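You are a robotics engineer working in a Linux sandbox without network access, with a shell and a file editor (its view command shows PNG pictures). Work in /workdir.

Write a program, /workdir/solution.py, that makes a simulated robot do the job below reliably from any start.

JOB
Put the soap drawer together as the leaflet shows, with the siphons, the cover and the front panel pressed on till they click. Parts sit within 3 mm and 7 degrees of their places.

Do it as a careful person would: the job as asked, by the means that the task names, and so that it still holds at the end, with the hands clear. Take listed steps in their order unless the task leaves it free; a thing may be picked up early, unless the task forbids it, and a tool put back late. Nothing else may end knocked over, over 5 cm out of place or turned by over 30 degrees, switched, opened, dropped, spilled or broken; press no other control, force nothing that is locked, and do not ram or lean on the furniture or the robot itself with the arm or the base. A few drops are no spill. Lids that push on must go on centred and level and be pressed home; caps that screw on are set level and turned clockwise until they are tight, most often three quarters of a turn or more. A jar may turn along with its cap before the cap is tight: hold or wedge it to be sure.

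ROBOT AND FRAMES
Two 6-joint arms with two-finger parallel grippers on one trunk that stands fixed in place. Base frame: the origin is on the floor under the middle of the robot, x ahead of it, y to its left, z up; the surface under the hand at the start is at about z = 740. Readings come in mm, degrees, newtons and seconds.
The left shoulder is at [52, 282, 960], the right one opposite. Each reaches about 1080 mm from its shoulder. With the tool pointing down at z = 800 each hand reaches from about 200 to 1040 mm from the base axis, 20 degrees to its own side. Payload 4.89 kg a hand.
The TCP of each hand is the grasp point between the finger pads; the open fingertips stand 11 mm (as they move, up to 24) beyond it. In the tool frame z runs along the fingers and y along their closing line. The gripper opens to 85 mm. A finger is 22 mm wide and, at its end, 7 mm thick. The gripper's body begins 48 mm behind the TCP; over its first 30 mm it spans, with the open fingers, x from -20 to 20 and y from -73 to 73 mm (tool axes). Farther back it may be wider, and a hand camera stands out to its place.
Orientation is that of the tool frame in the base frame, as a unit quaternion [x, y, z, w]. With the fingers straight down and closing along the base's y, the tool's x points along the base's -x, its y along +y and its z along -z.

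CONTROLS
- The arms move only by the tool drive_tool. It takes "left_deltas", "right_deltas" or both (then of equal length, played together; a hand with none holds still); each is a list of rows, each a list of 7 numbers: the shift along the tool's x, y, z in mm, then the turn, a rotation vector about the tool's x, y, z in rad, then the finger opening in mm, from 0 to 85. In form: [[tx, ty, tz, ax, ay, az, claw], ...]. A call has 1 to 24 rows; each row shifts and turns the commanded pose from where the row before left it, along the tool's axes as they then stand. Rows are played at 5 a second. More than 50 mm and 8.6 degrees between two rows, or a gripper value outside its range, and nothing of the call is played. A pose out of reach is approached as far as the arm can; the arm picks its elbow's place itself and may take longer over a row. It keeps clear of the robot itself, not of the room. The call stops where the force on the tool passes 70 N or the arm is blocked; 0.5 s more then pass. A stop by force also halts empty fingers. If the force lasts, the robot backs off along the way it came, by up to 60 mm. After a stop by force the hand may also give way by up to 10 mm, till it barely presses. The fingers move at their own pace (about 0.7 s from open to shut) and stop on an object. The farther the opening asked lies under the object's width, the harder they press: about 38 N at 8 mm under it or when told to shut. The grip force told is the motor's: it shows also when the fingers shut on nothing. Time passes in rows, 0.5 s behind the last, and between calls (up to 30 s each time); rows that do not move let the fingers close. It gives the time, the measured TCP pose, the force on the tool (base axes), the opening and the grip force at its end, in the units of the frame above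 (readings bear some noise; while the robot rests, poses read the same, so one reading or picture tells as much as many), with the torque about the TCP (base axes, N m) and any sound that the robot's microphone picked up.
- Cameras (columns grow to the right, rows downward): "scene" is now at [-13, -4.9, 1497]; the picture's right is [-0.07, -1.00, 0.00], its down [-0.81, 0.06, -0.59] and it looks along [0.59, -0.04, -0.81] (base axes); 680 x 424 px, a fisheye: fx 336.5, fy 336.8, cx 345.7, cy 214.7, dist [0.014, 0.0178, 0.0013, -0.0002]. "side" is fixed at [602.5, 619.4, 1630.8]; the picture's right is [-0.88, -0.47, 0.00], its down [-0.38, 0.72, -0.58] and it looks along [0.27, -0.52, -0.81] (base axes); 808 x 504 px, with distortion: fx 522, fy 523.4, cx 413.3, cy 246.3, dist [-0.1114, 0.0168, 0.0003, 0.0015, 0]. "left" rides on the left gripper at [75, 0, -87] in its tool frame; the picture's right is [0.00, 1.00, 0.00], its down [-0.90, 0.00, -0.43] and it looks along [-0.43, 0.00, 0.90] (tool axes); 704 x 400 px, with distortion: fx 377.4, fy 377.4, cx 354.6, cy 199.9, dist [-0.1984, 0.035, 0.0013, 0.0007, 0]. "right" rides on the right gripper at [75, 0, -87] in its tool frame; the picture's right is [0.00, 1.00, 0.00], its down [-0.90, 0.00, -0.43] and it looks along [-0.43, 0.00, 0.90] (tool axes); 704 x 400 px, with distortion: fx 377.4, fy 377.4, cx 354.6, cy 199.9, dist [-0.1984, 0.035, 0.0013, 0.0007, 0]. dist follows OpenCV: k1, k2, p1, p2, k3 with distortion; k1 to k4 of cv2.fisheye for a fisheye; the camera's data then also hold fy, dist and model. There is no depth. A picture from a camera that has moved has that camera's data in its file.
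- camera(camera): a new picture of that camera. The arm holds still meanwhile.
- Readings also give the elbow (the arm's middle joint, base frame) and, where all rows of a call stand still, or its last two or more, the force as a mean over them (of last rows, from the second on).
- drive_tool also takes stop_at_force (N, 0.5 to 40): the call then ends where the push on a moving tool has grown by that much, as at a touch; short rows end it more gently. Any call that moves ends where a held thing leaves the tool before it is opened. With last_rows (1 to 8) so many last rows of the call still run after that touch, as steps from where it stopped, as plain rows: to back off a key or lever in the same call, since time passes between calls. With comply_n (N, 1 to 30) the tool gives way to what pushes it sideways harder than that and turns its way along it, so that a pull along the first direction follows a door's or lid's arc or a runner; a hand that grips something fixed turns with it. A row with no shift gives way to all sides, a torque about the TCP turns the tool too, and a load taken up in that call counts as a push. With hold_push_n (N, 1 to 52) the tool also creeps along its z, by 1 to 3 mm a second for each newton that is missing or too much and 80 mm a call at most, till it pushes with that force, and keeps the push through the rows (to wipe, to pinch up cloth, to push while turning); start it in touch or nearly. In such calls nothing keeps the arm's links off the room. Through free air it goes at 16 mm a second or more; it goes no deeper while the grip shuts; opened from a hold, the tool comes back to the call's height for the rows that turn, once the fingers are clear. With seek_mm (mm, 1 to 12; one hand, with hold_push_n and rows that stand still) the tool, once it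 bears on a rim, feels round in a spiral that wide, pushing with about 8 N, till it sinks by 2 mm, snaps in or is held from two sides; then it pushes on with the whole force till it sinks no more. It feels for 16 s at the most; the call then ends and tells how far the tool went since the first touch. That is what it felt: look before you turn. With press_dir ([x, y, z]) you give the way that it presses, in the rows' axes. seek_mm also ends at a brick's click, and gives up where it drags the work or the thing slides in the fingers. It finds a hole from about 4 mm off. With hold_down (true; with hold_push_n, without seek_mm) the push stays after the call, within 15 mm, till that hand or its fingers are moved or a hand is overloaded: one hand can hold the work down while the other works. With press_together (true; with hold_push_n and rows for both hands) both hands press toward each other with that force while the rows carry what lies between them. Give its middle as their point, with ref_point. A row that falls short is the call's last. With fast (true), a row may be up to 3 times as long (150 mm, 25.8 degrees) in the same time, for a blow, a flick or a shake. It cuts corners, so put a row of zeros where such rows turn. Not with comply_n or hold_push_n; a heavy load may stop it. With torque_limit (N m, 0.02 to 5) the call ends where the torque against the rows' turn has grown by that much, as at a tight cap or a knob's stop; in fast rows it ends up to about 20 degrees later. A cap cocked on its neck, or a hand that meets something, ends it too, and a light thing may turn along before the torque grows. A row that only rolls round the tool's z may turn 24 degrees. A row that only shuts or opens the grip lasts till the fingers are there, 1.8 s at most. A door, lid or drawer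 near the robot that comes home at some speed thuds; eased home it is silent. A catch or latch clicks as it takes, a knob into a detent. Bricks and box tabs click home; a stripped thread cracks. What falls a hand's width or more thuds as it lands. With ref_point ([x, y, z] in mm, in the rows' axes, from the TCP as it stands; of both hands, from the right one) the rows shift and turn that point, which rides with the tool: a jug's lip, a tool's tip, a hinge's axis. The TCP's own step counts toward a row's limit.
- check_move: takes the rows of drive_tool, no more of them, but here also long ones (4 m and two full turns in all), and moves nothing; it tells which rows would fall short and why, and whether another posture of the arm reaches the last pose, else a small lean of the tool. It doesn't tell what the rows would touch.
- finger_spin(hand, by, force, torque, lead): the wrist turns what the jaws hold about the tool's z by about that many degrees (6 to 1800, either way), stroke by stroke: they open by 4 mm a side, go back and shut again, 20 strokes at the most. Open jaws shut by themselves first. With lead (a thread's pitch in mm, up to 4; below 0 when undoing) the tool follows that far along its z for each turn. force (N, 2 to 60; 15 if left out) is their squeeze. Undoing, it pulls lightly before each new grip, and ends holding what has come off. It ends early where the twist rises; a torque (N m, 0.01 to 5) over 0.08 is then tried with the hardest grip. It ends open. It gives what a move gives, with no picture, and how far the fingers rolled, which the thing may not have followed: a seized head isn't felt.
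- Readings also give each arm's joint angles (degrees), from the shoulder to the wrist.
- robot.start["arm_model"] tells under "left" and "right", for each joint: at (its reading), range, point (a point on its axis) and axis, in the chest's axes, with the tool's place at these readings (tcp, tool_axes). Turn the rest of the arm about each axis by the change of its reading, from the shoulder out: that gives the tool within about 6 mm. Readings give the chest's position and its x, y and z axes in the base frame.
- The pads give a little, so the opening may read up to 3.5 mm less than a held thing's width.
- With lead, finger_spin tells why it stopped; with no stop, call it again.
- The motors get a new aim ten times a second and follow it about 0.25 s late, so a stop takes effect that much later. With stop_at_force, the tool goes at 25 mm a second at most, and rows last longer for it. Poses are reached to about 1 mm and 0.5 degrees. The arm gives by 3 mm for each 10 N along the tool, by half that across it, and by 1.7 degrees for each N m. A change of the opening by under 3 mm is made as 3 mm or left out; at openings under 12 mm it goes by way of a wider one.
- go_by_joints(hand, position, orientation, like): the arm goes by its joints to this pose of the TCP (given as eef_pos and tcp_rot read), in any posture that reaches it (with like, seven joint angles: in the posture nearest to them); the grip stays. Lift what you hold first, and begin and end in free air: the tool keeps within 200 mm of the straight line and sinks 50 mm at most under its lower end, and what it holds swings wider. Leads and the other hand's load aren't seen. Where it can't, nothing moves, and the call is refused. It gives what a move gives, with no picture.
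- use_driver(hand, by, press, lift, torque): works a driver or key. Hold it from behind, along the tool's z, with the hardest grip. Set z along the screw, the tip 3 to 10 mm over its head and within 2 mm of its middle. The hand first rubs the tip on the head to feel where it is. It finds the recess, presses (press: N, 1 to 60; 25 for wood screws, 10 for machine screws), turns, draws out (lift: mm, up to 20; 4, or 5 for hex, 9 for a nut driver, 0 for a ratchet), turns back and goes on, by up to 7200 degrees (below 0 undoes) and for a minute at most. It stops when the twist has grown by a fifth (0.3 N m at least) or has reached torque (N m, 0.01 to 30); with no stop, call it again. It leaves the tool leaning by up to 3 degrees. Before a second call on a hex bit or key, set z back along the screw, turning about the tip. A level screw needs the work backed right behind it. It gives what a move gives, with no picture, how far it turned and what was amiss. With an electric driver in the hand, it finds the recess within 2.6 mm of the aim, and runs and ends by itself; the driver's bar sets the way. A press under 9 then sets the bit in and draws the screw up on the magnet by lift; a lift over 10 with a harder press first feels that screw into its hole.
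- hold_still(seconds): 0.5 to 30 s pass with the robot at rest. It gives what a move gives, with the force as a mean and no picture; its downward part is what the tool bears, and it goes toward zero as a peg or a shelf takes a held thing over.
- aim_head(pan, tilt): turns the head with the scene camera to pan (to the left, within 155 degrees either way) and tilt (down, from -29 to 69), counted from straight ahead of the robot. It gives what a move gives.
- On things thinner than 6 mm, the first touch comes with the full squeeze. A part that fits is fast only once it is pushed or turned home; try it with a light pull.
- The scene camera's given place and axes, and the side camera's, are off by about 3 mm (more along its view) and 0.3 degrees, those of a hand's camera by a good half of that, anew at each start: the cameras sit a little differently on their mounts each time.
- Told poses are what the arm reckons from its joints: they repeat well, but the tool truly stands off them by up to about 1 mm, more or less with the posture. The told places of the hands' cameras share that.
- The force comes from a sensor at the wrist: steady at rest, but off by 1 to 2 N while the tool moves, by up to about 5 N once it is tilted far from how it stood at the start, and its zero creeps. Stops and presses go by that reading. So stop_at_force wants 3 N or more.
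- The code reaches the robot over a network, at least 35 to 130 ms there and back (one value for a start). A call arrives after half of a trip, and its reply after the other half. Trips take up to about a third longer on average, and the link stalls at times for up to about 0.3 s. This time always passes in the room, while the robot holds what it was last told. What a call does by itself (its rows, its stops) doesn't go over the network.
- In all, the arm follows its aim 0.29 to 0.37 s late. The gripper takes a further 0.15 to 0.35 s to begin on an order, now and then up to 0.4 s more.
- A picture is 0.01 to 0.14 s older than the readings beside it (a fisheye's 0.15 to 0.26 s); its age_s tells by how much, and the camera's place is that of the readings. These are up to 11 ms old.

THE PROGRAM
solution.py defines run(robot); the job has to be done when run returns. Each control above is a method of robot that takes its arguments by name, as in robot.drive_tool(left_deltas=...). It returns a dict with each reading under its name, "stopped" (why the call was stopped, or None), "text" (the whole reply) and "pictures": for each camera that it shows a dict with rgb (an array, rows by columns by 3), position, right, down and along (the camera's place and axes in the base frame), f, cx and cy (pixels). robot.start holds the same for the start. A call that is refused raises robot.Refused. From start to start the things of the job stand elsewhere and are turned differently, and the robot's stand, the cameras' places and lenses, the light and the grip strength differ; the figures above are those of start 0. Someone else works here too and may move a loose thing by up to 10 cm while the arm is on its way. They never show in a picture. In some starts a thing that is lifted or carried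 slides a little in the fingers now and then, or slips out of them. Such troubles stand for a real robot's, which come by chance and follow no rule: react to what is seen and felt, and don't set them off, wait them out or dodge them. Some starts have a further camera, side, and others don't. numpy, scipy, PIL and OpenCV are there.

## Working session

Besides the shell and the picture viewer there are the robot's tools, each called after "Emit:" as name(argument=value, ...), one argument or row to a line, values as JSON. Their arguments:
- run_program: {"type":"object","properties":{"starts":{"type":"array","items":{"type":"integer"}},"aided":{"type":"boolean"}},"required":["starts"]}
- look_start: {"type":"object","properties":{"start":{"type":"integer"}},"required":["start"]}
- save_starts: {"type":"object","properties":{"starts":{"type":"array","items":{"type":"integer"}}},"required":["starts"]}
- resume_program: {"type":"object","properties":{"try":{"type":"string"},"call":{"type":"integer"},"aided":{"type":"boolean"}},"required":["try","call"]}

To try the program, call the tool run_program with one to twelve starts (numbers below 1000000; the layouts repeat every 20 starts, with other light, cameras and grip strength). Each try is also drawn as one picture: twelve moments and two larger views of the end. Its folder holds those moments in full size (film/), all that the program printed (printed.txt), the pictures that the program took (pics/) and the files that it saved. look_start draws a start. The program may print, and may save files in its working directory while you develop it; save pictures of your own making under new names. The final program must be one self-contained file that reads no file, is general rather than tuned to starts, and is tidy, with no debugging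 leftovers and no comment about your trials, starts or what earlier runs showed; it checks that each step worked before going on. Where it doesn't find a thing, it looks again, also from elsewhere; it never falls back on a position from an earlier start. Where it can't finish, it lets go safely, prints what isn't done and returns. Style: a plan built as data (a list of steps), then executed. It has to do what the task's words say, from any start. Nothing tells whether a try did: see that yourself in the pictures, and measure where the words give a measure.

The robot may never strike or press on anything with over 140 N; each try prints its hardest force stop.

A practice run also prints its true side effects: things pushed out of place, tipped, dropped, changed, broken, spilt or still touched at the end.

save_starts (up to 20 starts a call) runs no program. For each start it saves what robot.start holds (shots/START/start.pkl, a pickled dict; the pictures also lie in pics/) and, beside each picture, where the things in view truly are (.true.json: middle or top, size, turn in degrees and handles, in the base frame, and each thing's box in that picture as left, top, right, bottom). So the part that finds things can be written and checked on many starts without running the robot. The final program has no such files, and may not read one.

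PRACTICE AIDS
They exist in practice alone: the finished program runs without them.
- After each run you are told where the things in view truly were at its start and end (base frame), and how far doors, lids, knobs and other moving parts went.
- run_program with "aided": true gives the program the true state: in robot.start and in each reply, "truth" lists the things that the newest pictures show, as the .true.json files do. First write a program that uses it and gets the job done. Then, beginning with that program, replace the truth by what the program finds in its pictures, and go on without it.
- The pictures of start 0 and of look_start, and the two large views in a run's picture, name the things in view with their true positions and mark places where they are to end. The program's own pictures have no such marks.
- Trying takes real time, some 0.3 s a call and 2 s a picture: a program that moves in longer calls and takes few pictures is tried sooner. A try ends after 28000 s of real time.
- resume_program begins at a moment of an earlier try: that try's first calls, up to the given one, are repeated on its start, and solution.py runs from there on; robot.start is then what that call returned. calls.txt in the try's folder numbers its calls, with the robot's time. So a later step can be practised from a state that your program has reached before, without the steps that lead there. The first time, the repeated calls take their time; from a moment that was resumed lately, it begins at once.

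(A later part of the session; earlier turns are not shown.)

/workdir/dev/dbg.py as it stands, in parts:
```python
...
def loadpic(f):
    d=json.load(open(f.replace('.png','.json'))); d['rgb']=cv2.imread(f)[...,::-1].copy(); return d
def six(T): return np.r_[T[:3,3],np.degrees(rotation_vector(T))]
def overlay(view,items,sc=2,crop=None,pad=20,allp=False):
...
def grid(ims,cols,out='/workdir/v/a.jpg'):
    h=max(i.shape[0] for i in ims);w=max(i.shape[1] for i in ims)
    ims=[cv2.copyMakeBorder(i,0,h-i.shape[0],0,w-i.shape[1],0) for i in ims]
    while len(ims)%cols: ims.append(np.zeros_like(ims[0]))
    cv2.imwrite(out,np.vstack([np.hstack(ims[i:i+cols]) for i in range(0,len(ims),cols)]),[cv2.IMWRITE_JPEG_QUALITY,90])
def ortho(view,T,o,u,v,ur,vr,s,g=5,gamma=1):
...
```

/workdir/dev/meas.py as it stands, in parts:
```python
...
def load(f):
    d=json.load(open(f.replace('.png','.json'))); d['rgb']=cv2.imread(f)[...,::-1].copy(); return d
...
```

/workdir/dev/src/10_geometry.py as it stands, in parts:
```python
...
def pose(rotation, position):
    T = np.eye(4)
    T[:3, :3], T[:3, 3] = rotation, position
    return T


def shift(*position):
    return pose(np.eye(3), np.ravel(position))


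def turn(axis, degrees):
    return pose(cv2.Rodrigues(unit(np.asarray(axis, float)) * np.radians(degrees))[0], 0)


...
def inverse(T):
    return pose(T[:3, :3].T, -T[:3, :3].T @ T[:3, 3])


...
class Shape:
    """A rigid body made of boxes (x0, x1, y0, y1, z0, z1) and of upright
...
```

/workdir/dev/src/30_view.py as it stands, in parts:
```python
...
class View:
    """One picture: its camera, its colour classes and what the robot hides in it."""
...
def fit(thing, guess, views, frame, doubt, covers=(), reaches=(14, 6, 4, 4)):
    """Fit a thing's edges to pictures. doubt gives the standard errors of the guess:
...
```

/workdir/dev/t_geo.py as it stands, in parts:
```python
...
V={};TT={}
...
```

View /workdir/v/a.jpg

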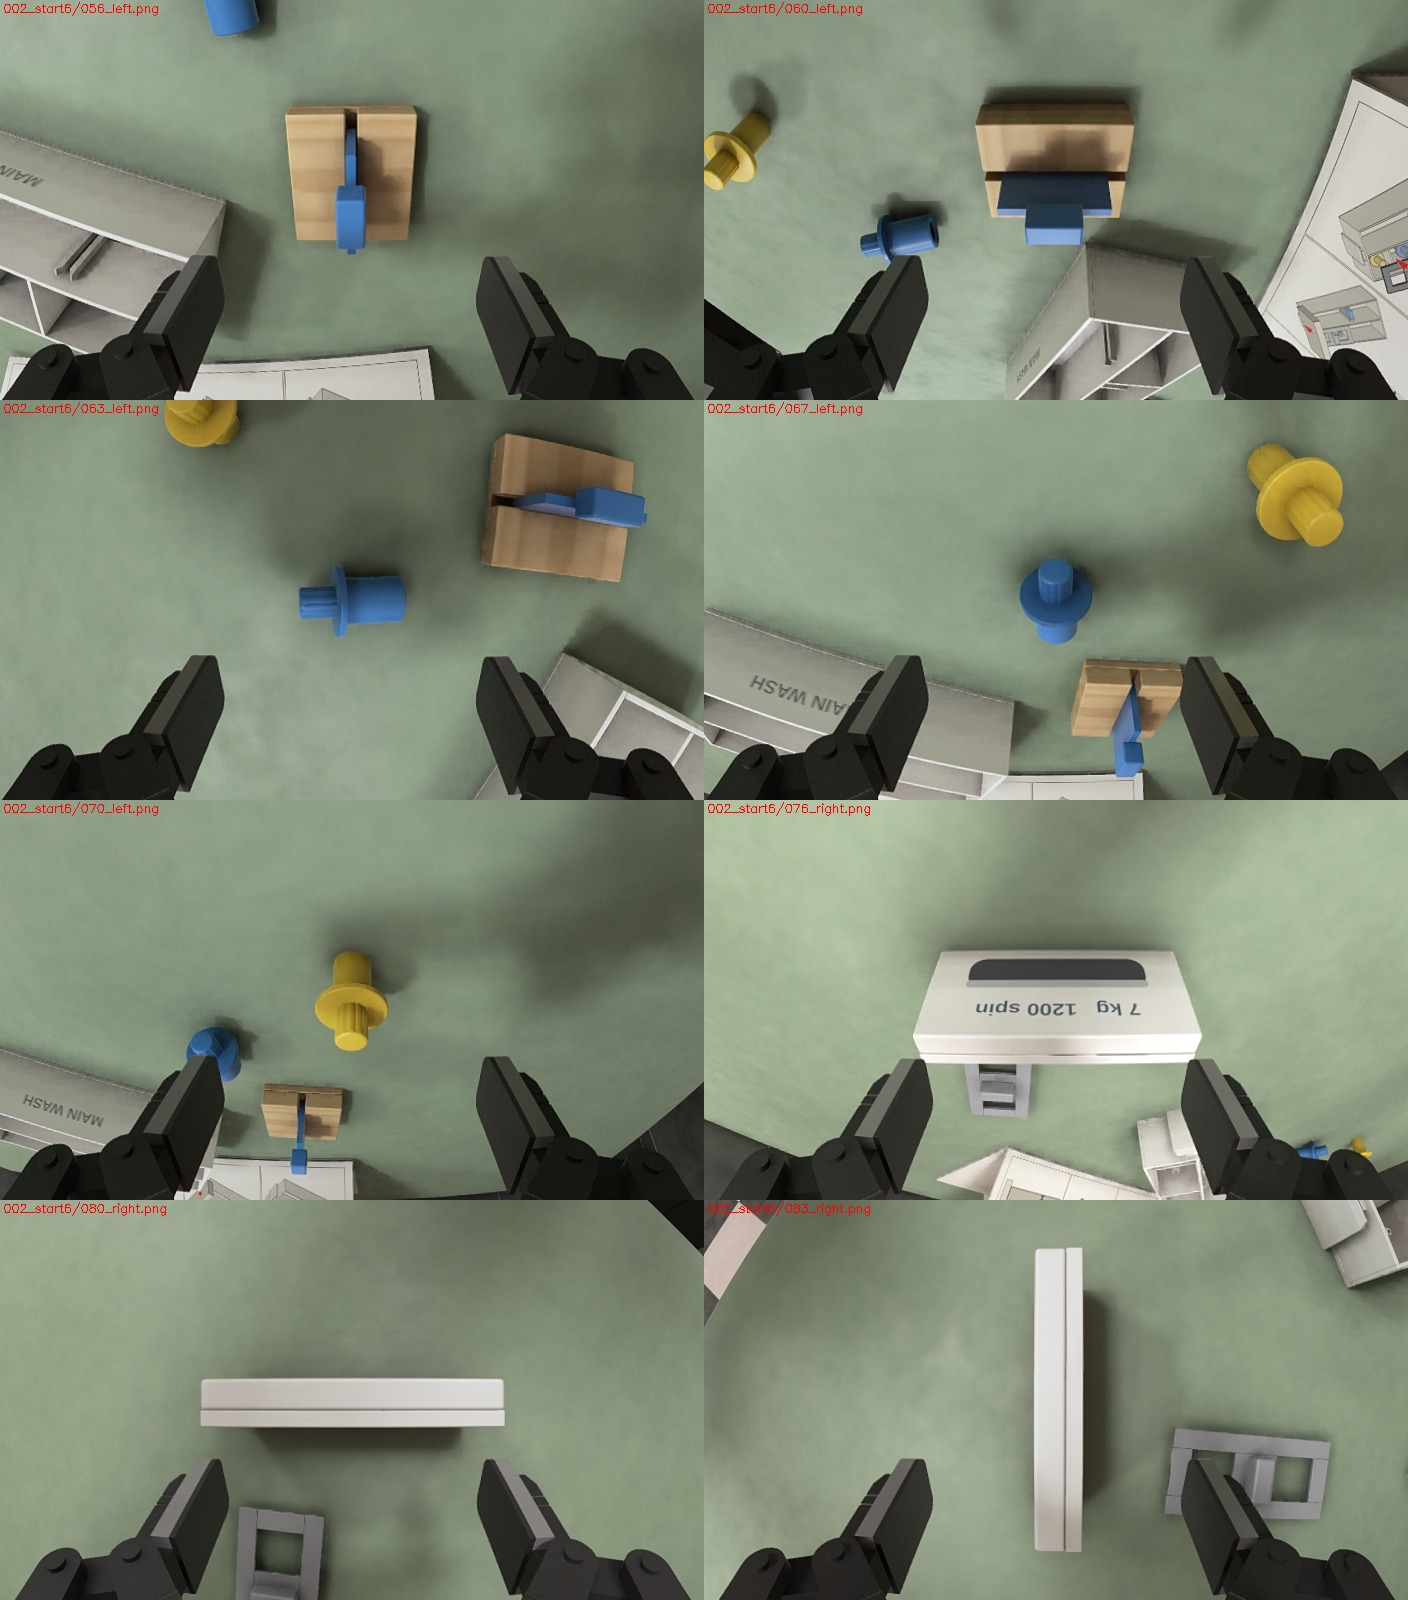

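View /workdir/v/b.jpg

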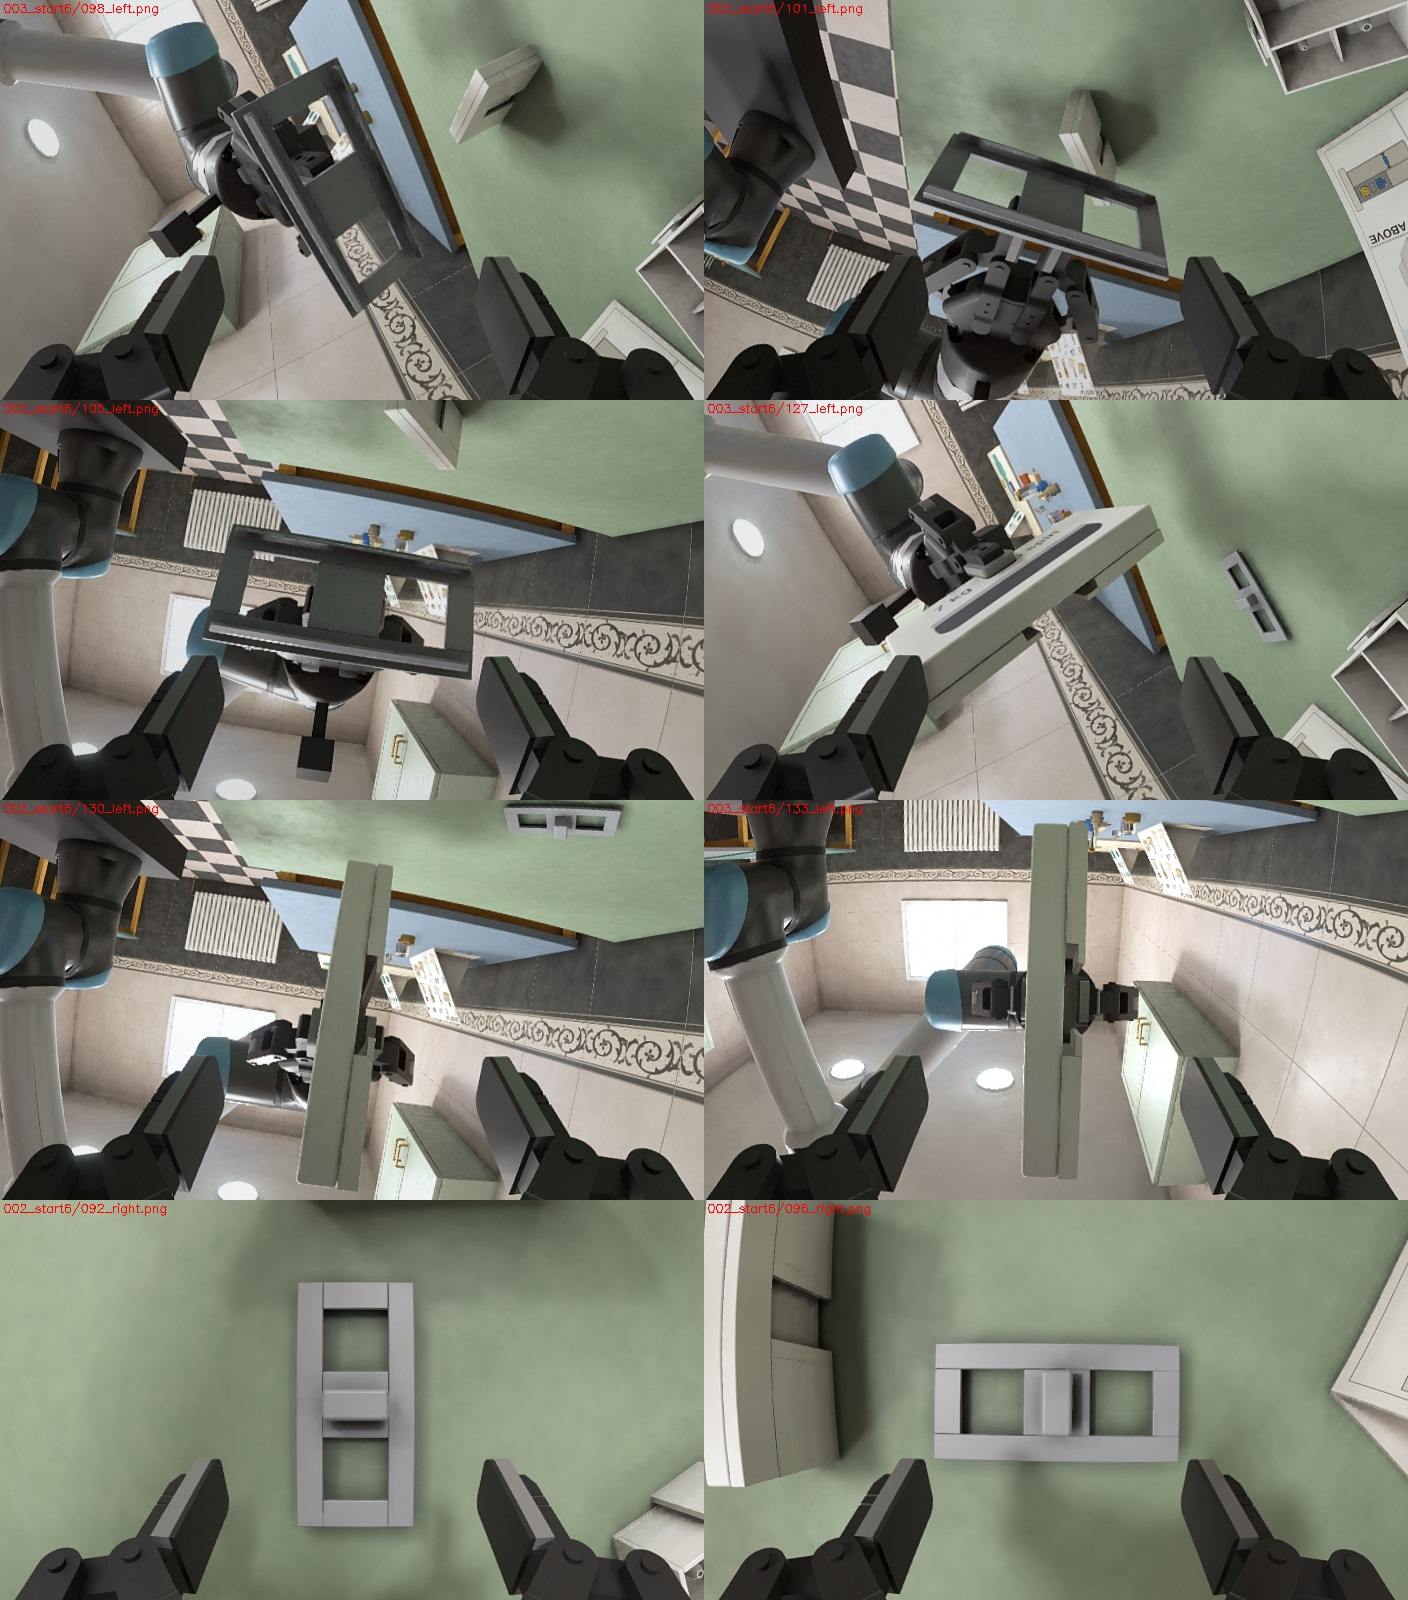

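View /workdir/start0/pics/000_scene.png

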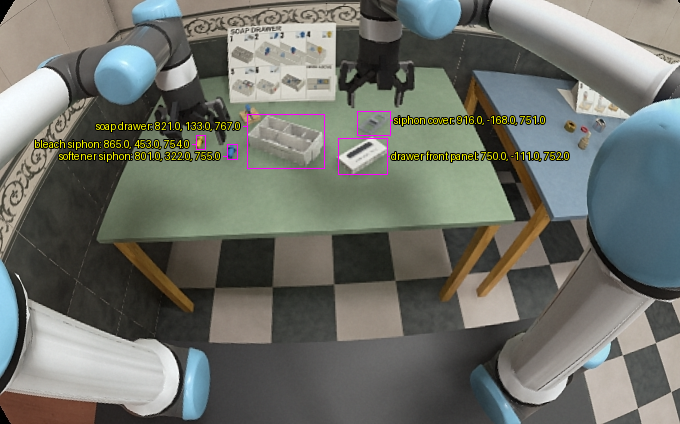

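```bash
cd /workdir/dev && cat > t_geo2.py <<'E'
for f in ['src/10_geometry.py','src/30_view.py','dbg.py']: exec(open(f).read())
from types import SimpleNamespace as NS
hue={c:View(loadpic(f'../runs/002_start6/pics/000_{c}.png')).table_hue for c in('left','right')}
def vw(r,n,c):
    v=View(loadpic(f'../runs/{r}_start6/pics/{n:03d}_{c}.png'),table_hue=hue[c]); return v
BL=np.array([-1,0,1.]);YE=np.array([.7,.3,-1.]);PA=np.array([1,-2,1.])
flap=NS(shape=Shape([(-1.5,1.5,-25,25,0,34),(-6,6,-11,11,34,50)],step=1.5),shading=0,bright_top=False,tint=BL)
blue=NS(shape=Shape([],[(0,0,10,0,27),(0,0,16,27,30),(0,0,7,30,46)],step=1.5),shading=0,bright_top=False,tint=BL)
yel=NS(shape=Shape([],[(0,0,8.5,0,27),(0,0,16,27,30),(0,0,7,30,46)],step=1.5),shading=0,bright_top=False,tint=YE)
cover=NS(shape=Shape([(-60.5,60.5,16,28.5,6,9),(-60.5,60.5,-28.5,-16,6,9),(-60.5,-47,-16,16,6,9),(47,60.5,-16,16,6,9),(-16,16,-16,16,6,9),(-7,7,-15,15,9,23)],step=2),shading=.3,bright_top=True,tint=PA)
panel=NS(shape=Shape([(-12,12,-75,75,0,72)],step=3),shading=1,bright_top=True,tint=PA)
items=[(flap,shift(716,304,746)@turn(Z,-104),[vw('002',n,'left') for n in(56,60,63)]),
(blue,shift(610,275,755)@turn(Z,172)@turn(Y,78)@shift(0,0,-23),[vw('002',n,'left') for n in(63,67)]),
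(yel,shift(559,367,740),[vw('002',n,'left') for n in(70,67)]),
(cover,shift(704,-182,740)@turn(Z,32),[vw('002',n,'right') for n in(92,96,99)]),
(panel,shift(566,-220,740)@turn(Z,-143),[vw('002',n,'right') for n in(80,83,87)])]
ims=[];FT=[]
for th,T,vs in items:
    F=fit(th,T,vs,shift(T[:3,3]),[2,2,1,2,2,2]); print(six(inverse(T)@F.pose),F.support); l=[]
    for v in vs:
        G=fit(th,F.pose,[v],shift(T[:3,3]),[2,2,.2,.2,.2,.3]); print('   ',six(inverse(T)@G.pose),G.support); l.append((v,G.pose))
        ims.append(overlay(v,[(th.shape,G.pose)],3,(400,400)))
    FT.append(l)
if __name__=='__main__': grid(ims,4)
E
python3 t_geo2.py
```

```text
[ 0.9  -1.12  2.96 -0.24  0.13 -1.32] 0.4923057108797658
    [ 1.8   0.31  2.7  -0.11  0.47  0.6 ] 0.7016129032258065
    [ 0.01 -1.08  3.44 -0.21  0.01 -1.02] 0.5714915018129098
    [ 0.38 -1.4   2.58 -0.38  0.17 -0.94] 0.7969924812030075
[-0.71  0.01  0.9   0.1   1.33 -0.  ] 0.6236054981356782
    [-0.74 -0.27  0.92 -0.19  1.28  0.03] 0.9781021897810219
    [-0.79  1.65 -1.46  0.1   1.05 -0.  ] 1.0
[ 0.56 -1.47  1.07  0.2  -0.01 -0.  ] 0.9619047619047619
    [ 1.13 -1.64  0.66  0.27  0.1   0.  ] 0.972972972972973
    [ 0.87 -1.06  0.59  0.13  0.04  0.  ] 1.0
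[-1.19 -1.67  0.67  0.06 -0.04 -0.43] 0.7686951008225262
    [ 1.16 -1.58  0.07  0.05  0.09 -0.45] 0.9576172628755276
    [-1.23 -1.7   0.02  0.1  -0.02 -0.41] 0.8899082568807339
    [-1.14 -1.9   0.64 -0.09 -0.02 -0.47] 0.9230282435908173
[ 1.96 -0.3   0.52 -0.   -0.4   0.01] 0.45038995060288817
    [-0.51  0.68 -0.57  0.01 -0.45  0.03] 0.9310344827586207
    [ 1.71  1.79 -0.53 -0.02 -0.36  0.03] 0.9310344827586207
    [ 2.6  -0.47 -0.35  0.04  0.15  0.02] 0.754002947418891
```

View /workdir/v/a.jpg

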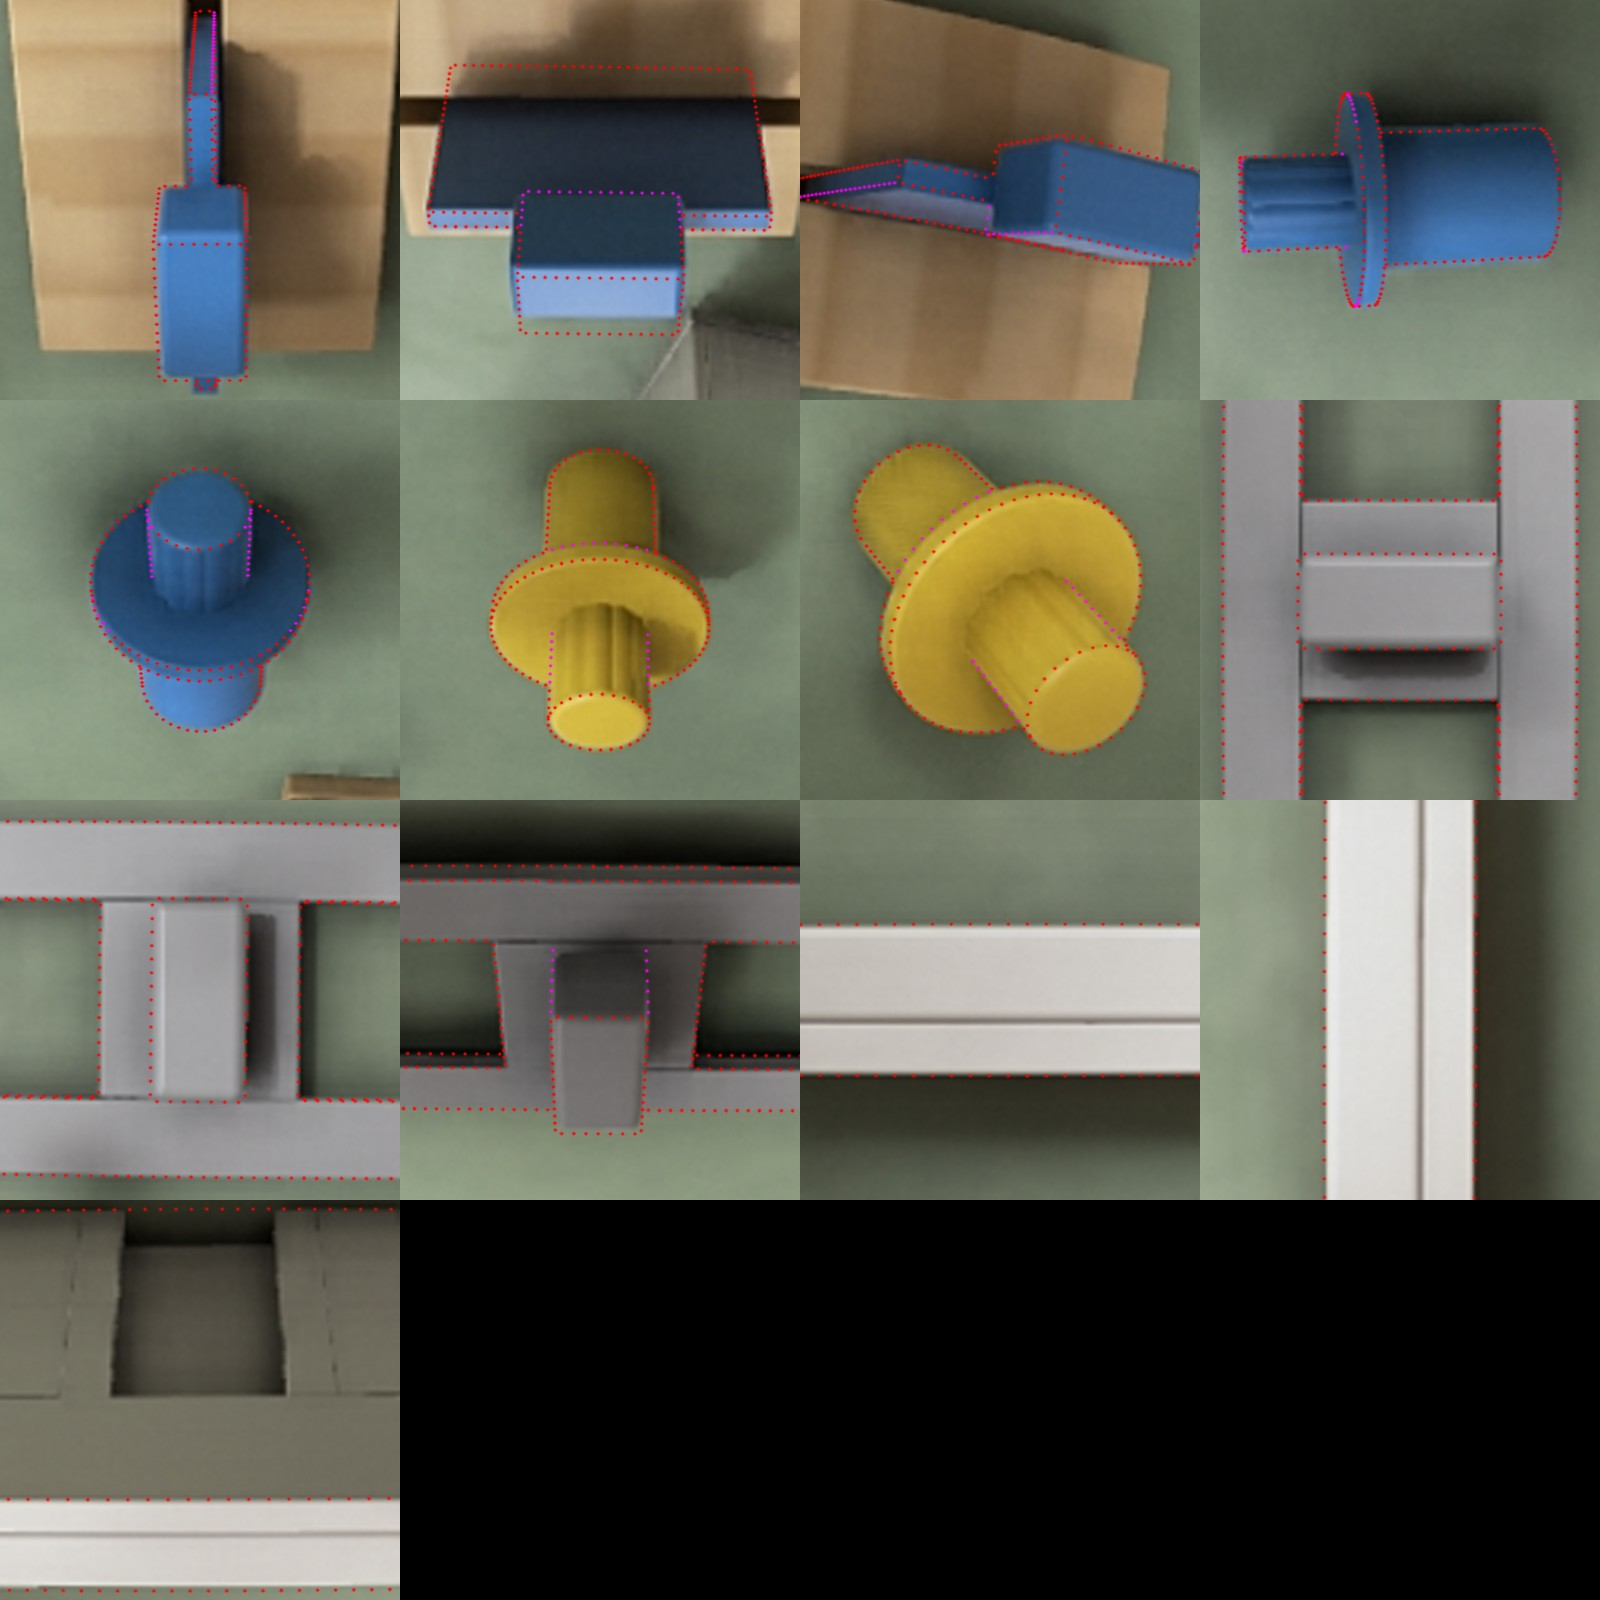

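```bash
cd /workdir/dev && cat > t_geo3.py <<'E'
__name__='x'
exec(open('t_geo2.py').read())
DOWN=turn(Y,180)
ims=[]
flap.shape=Shape([(-1.5,1.5,-25,25,0,38),(-6,6,-11,11,36,50)],step=1.5); flap.shading=.3;flap.bright_top=True
T=shift(716,304,746)@turn(Z,-104); blk=Shape([(-30,-3,-35,35,0,18),(3,30,-35,35,0,18)])
for v,_ in FT[0]:
    G=fit(flap,shift(0,0,.6)@T,[v],T,[2,2,.2,.2,1,.5],covers=[(blk,T@shift(0,0,-6))]); print(six(inverse(T)@G.pose),G.support); ims.append(overlay(v,[(flap.shape,G.pose)],3,(500,400)))
Rh=turn(X,70)@turn(Z,-90)@DOWN
Tc=shift(500,-30,1000)@Rh@inverse(shift(704,-182,775)@turn(Z,-58)@DOWN)@shift(704,-182,740)@turn(Z,32)
cover.tint=np.zeros(3); cover.shading=1; cover.bright_top=False
cs=Shape([(-60.5,60.5,16,28.5,6,9),(-60.5,60.5,-28.5,-16,6,9),(-60.5,-47,-16,16,6,9),(47,60.5,-16,16,6,9),(-16,16,-16,16,6,9),(-57,57,22.5,25,0,6),(-57,57,-25,-22.5,0,6)],step=2)
for n in (98,101,105):
    v=vw('003',n,'left'); G=fit(cover,Tc,[v],Tc,[3,3,3,1,1,1]); print(six(inverse(Tc)@G.pose),G.support); v.rgb=255*(v.rgb/255)**.6; ims.append(overlay(v,[(cs,G.pose)],2,(600,540)))
ims.append(ortho(v,G.pose,[0,0,0],X,Y,(15,65),(-35,35),9))
Tp=shift(500,-60,1000)@Rh@inverse(shift(566,-220,812)@turn(Z,-53)@DOWN)@shift(566,-220,740)@turn(Z,-143)
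panel.tint=np.zeros(3);panel.bright_top=False
v=vw('003',133,'left'); G=fit(panel,Tp,[v],Tp,[3,3,3,1,1,1]); print(six(inverse(Tp)@G.pose),G.support)
ims.append(ortho(v,G.pose,[0,0,0],Y,X,(-30,30),(-15,15),10,gamma=.6))
v,P=FT[4][2]; ims.append(ortho(v,P,[-12,0,0],Y,Z,(-30,30),(-5,60),9))
grid(ims,3)
E
python3 t_geo3.py | tail -7
```

```text
[1.44 0.5  0.61 0.05 0.9  1.07] 0.6243744358555929
[-3.8  -1.1   0.6  -0.22  5.09 -0.14] 0.7209302325581395
[ 0.14 -1.04  0.51 -0.04  0.35 -0.65] 0.7097157704815704
[-0.84  1.6   1.78  0.42  0.3   0.2 ] 0.9305929226792055
[-1.87  0.17  1.03  2.82 -0.04  0.15] 0.7825840658572681
[-1.74  0.75  0.67 -0.03  0.21  0.36] 0.9408121458637743
[ 1.42 -0.8   2.47 -0.15  0.49  0.04] 0.8471370408138361
```

View /workdir/v/a.jpg

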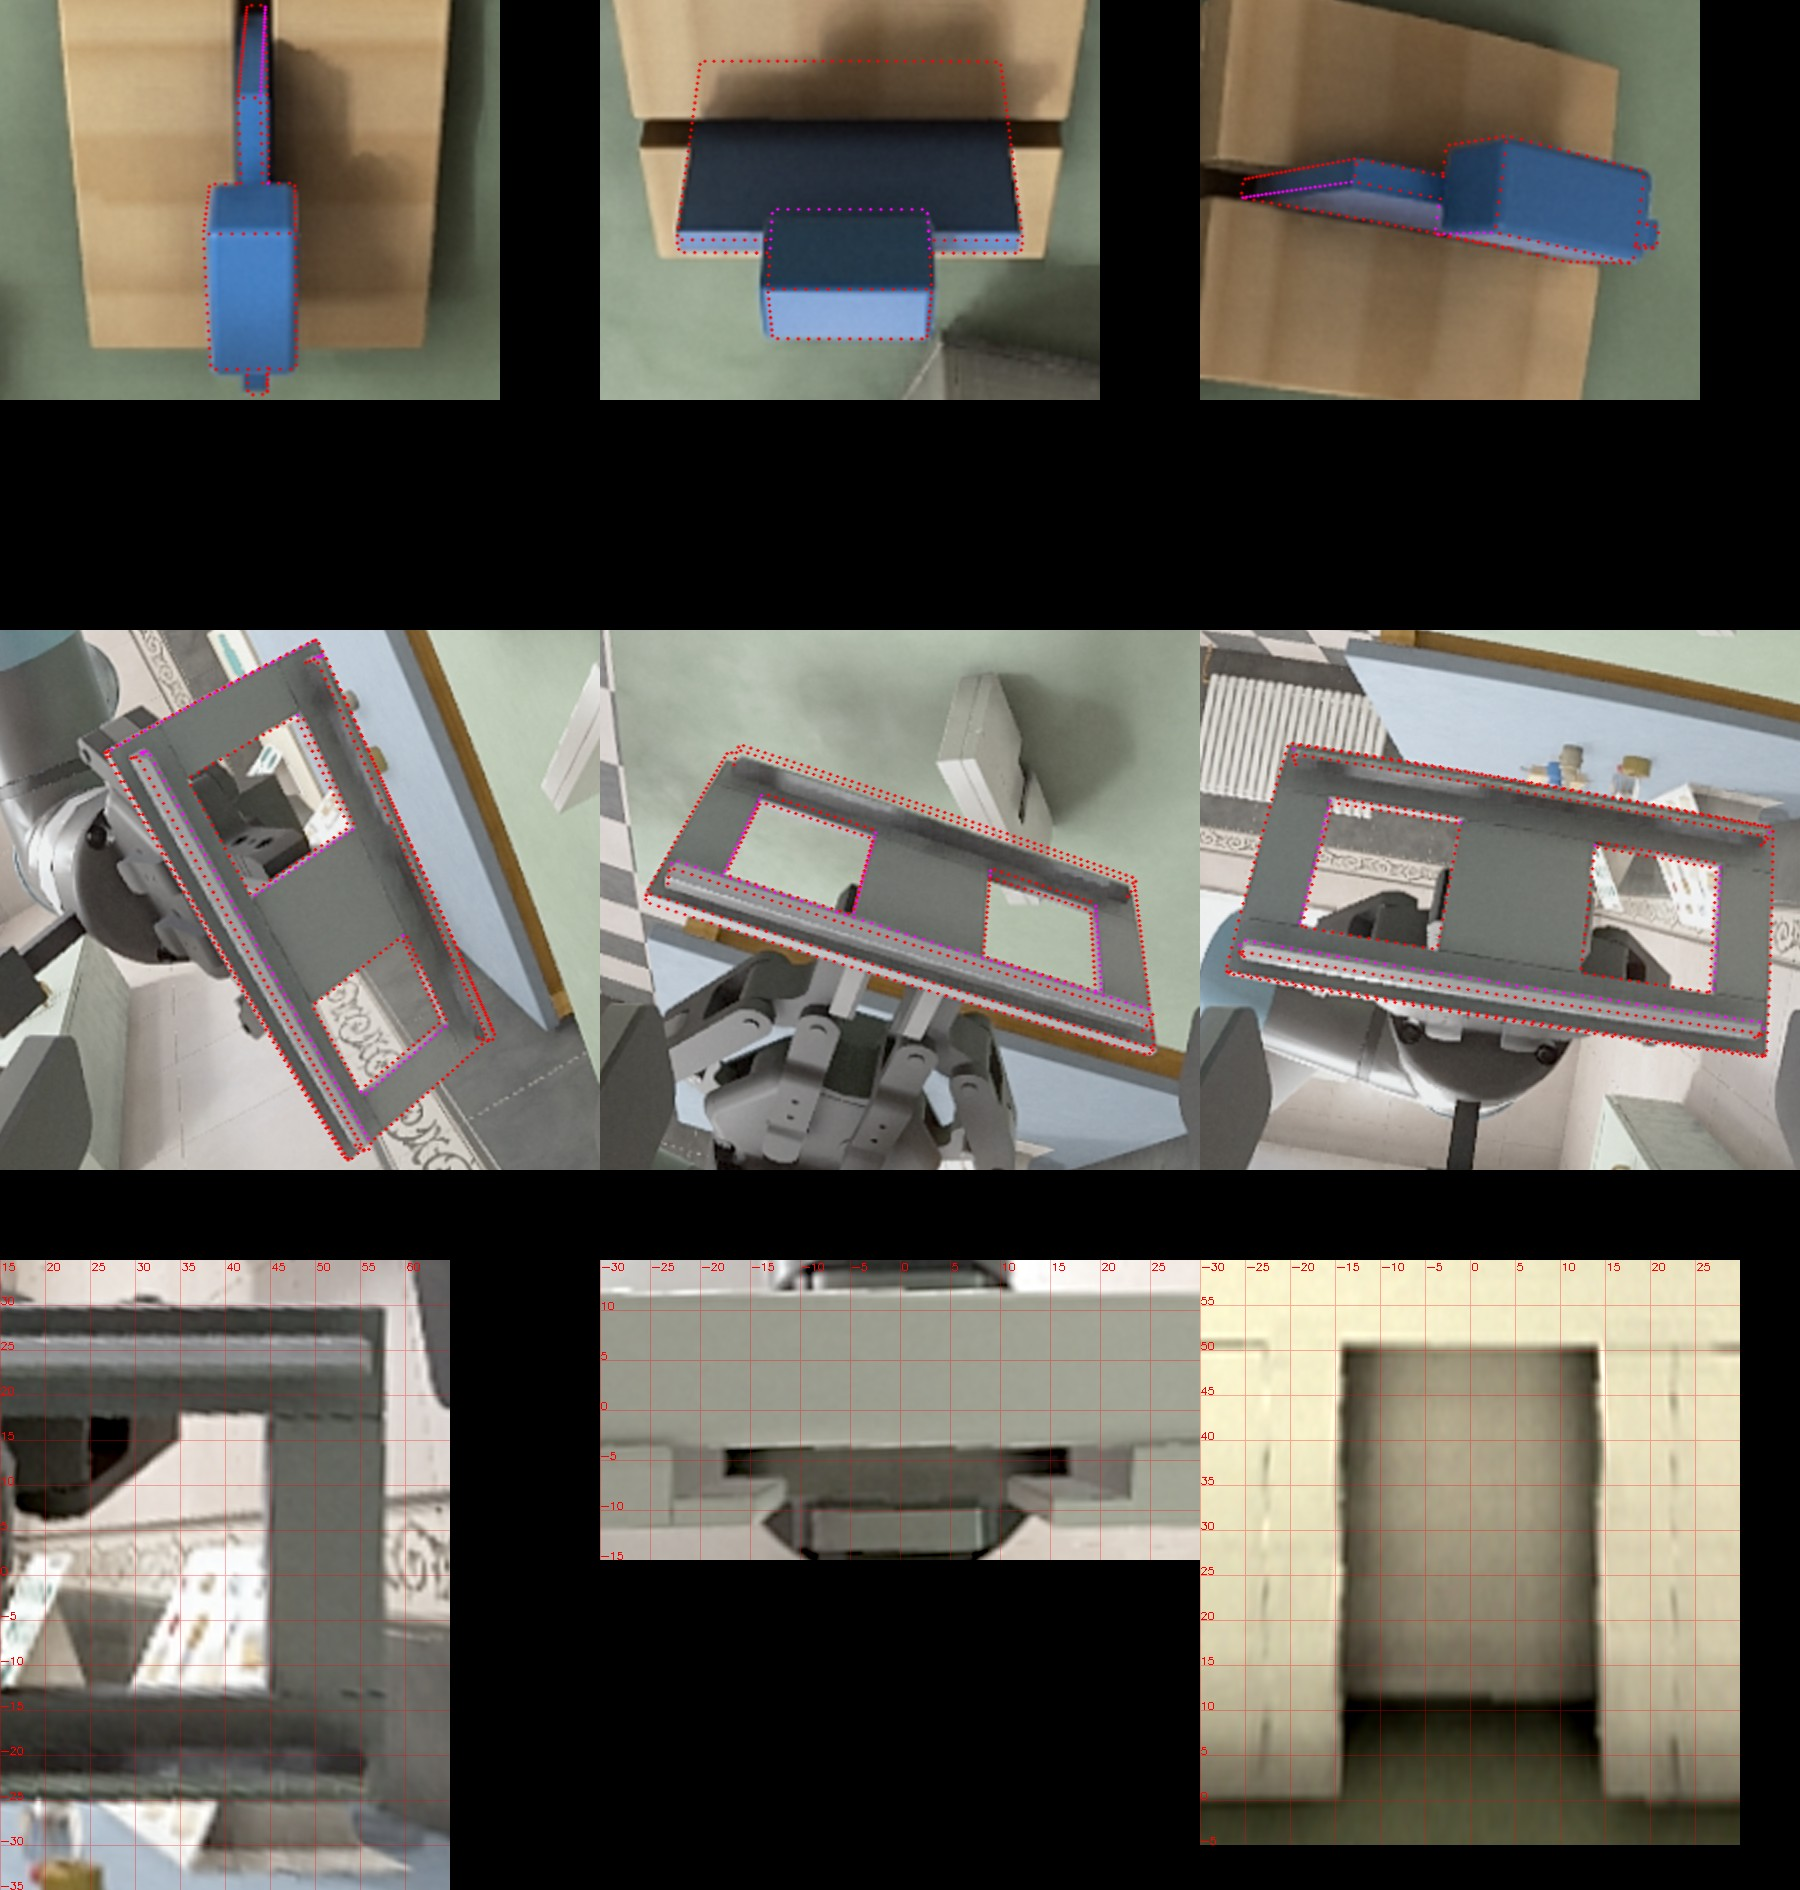

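```bash
cd /workdir/dev && cat > t_fing.py <<'E'
__name__='x'
exec(open('t_geo.py').read())
def tool_of(v):
    # tool pose from the camera
    A=np.array([[0,1,0],[-.9026,0,-.4305],[-.4305,0,.9026]])
    R=v.axes.T@A; return pose(R,v.eye-R@[75,0,-87])
st=pickle.load(open('../shots/6/start.pkl','rb'))
for s in range(0,20,4):
  st=pickle.load(open(f'../shots/{s}/start.pkl','rb'))
  for h in('left','right'):
    p=st['pictures'][h]; R=Rotation.from_quat(st[h+'_tcp_rot']).as_matrix(); print(s,h,R.T@(np.array(p['position'])-st[h+'_eef_pos']),(R.T@p['along']).round(4).tolist(),st[h+'_finger_gap'])
A=[];b=[]
for n,v in V.items():
    R=tool_of(v)[:3,:3]; F=fit(D,TT[n],[v],TT[n],[3,3,3,.02,.02,1]); A.append(np.c_[np.eye(3),-R]); b.append(F.pose[:3,3])
x=np.linalg.lstsq(np.vstack(A),np.hstack(b),rcond=None)[0]; print(x); print((np.vstack(A)@x-np.hstack(b)).reshape(-1,3))
g=42.55
fing=NS(shape=Shape([(-11,11,g,g+7,-26,11),(-11,11,-g-7,-g,-26,11)],step=1),shading=0,bright_top=False,tint=-np.ones(3)/3)
ims=[]
for n in (29,):
    v=View(loadpic(f'../runs/003_start6/pics/{n:03d}_left.png'),table_hue=hue); T=tool_of(v)
    F=fit(fing,T,[v],T,[2,2,2,.01,.01,.01]); print(six(inverse(T)@F.pose),F.support)
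    im=overlay(v,[(fing.shape,T@shift(-x[3:]))],5); ims+=[im[1200:2000,550:1250],im[1200:2000,2300:3000]]
    im=overlay(v,[(fing.shape,F.pose)],5); ims+=[im[1200:2000,550:1250],im[1200:2000,2300:3000]]
grid(ims,2)
E
python3 t_fing.py
```

```text
0 left [ 74.8  -0.7 -89. ] [-0.4303, -0.0006, 0.9026] 85.1
0 right [ 76.03   0.12 -87.25] [-0.4295, -0.0004, 0.9031] 85.1
4 left [ 74.92  -0.9  -88.35] [-0.4286, -0.0003, 0.9035] 85.1
4 right [ 75.83   0.3  -87.15] [-0.429, 0.0004, 0.9033] 85.1
8 left [ 75.7  -0.9 -88.5] [-0.4295, 0.0005, 0.903] 85.2
8 right [ 75.7    0.85 -86.9 ] [-0.4302, 0.0012, 0.9027] 85.2
12 left [ 74.9   1.3 -88.4] [-0.4299, 0.0009, 0.9029] 85.2
12 right [ 74.3  -0.7 -87.1] [-0.4301, 0.0008, 0.9028] 85.2
16 left [ 76.2   0.9 -88.6] [-0.4301, -0.0001, 0.9027] 85.3
16 right [ 74.3   0.3 -87.4] [-0.4297, -0.0006, 0.903] 85.3
[705.57 107.04 740.85  -0.05   1.59  -0.02]
[[ 0.3   0.1   0.24]
 [ 0.12 -0.02  0.09]
 [-0.15  0.15  0.1 ]
 [ 0.18 -0.03  0.3 ]
 [-0.07  0.04  0.2 ]
 [ 0.04  0.28  0.42]
 [ 0.03  0.07 -0.  ]
 [ 0.03  0.09  0.25]
 [-0.33 -0.07  0.02]
 [-0.2  -0.13  0.07]
 [-0.08 -0.18 -0.63]
 [-0.38  0.23 -0.46]
 [ 0.19 -0.09 -0.14]
 [ 0.26 -0.18 -0.16]
 [ 0.06 -0.25 -0.3 ]]
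[ 0.53 -1.79  0.07 -0.   -0.    0.  ] 0.5813654743942736
```

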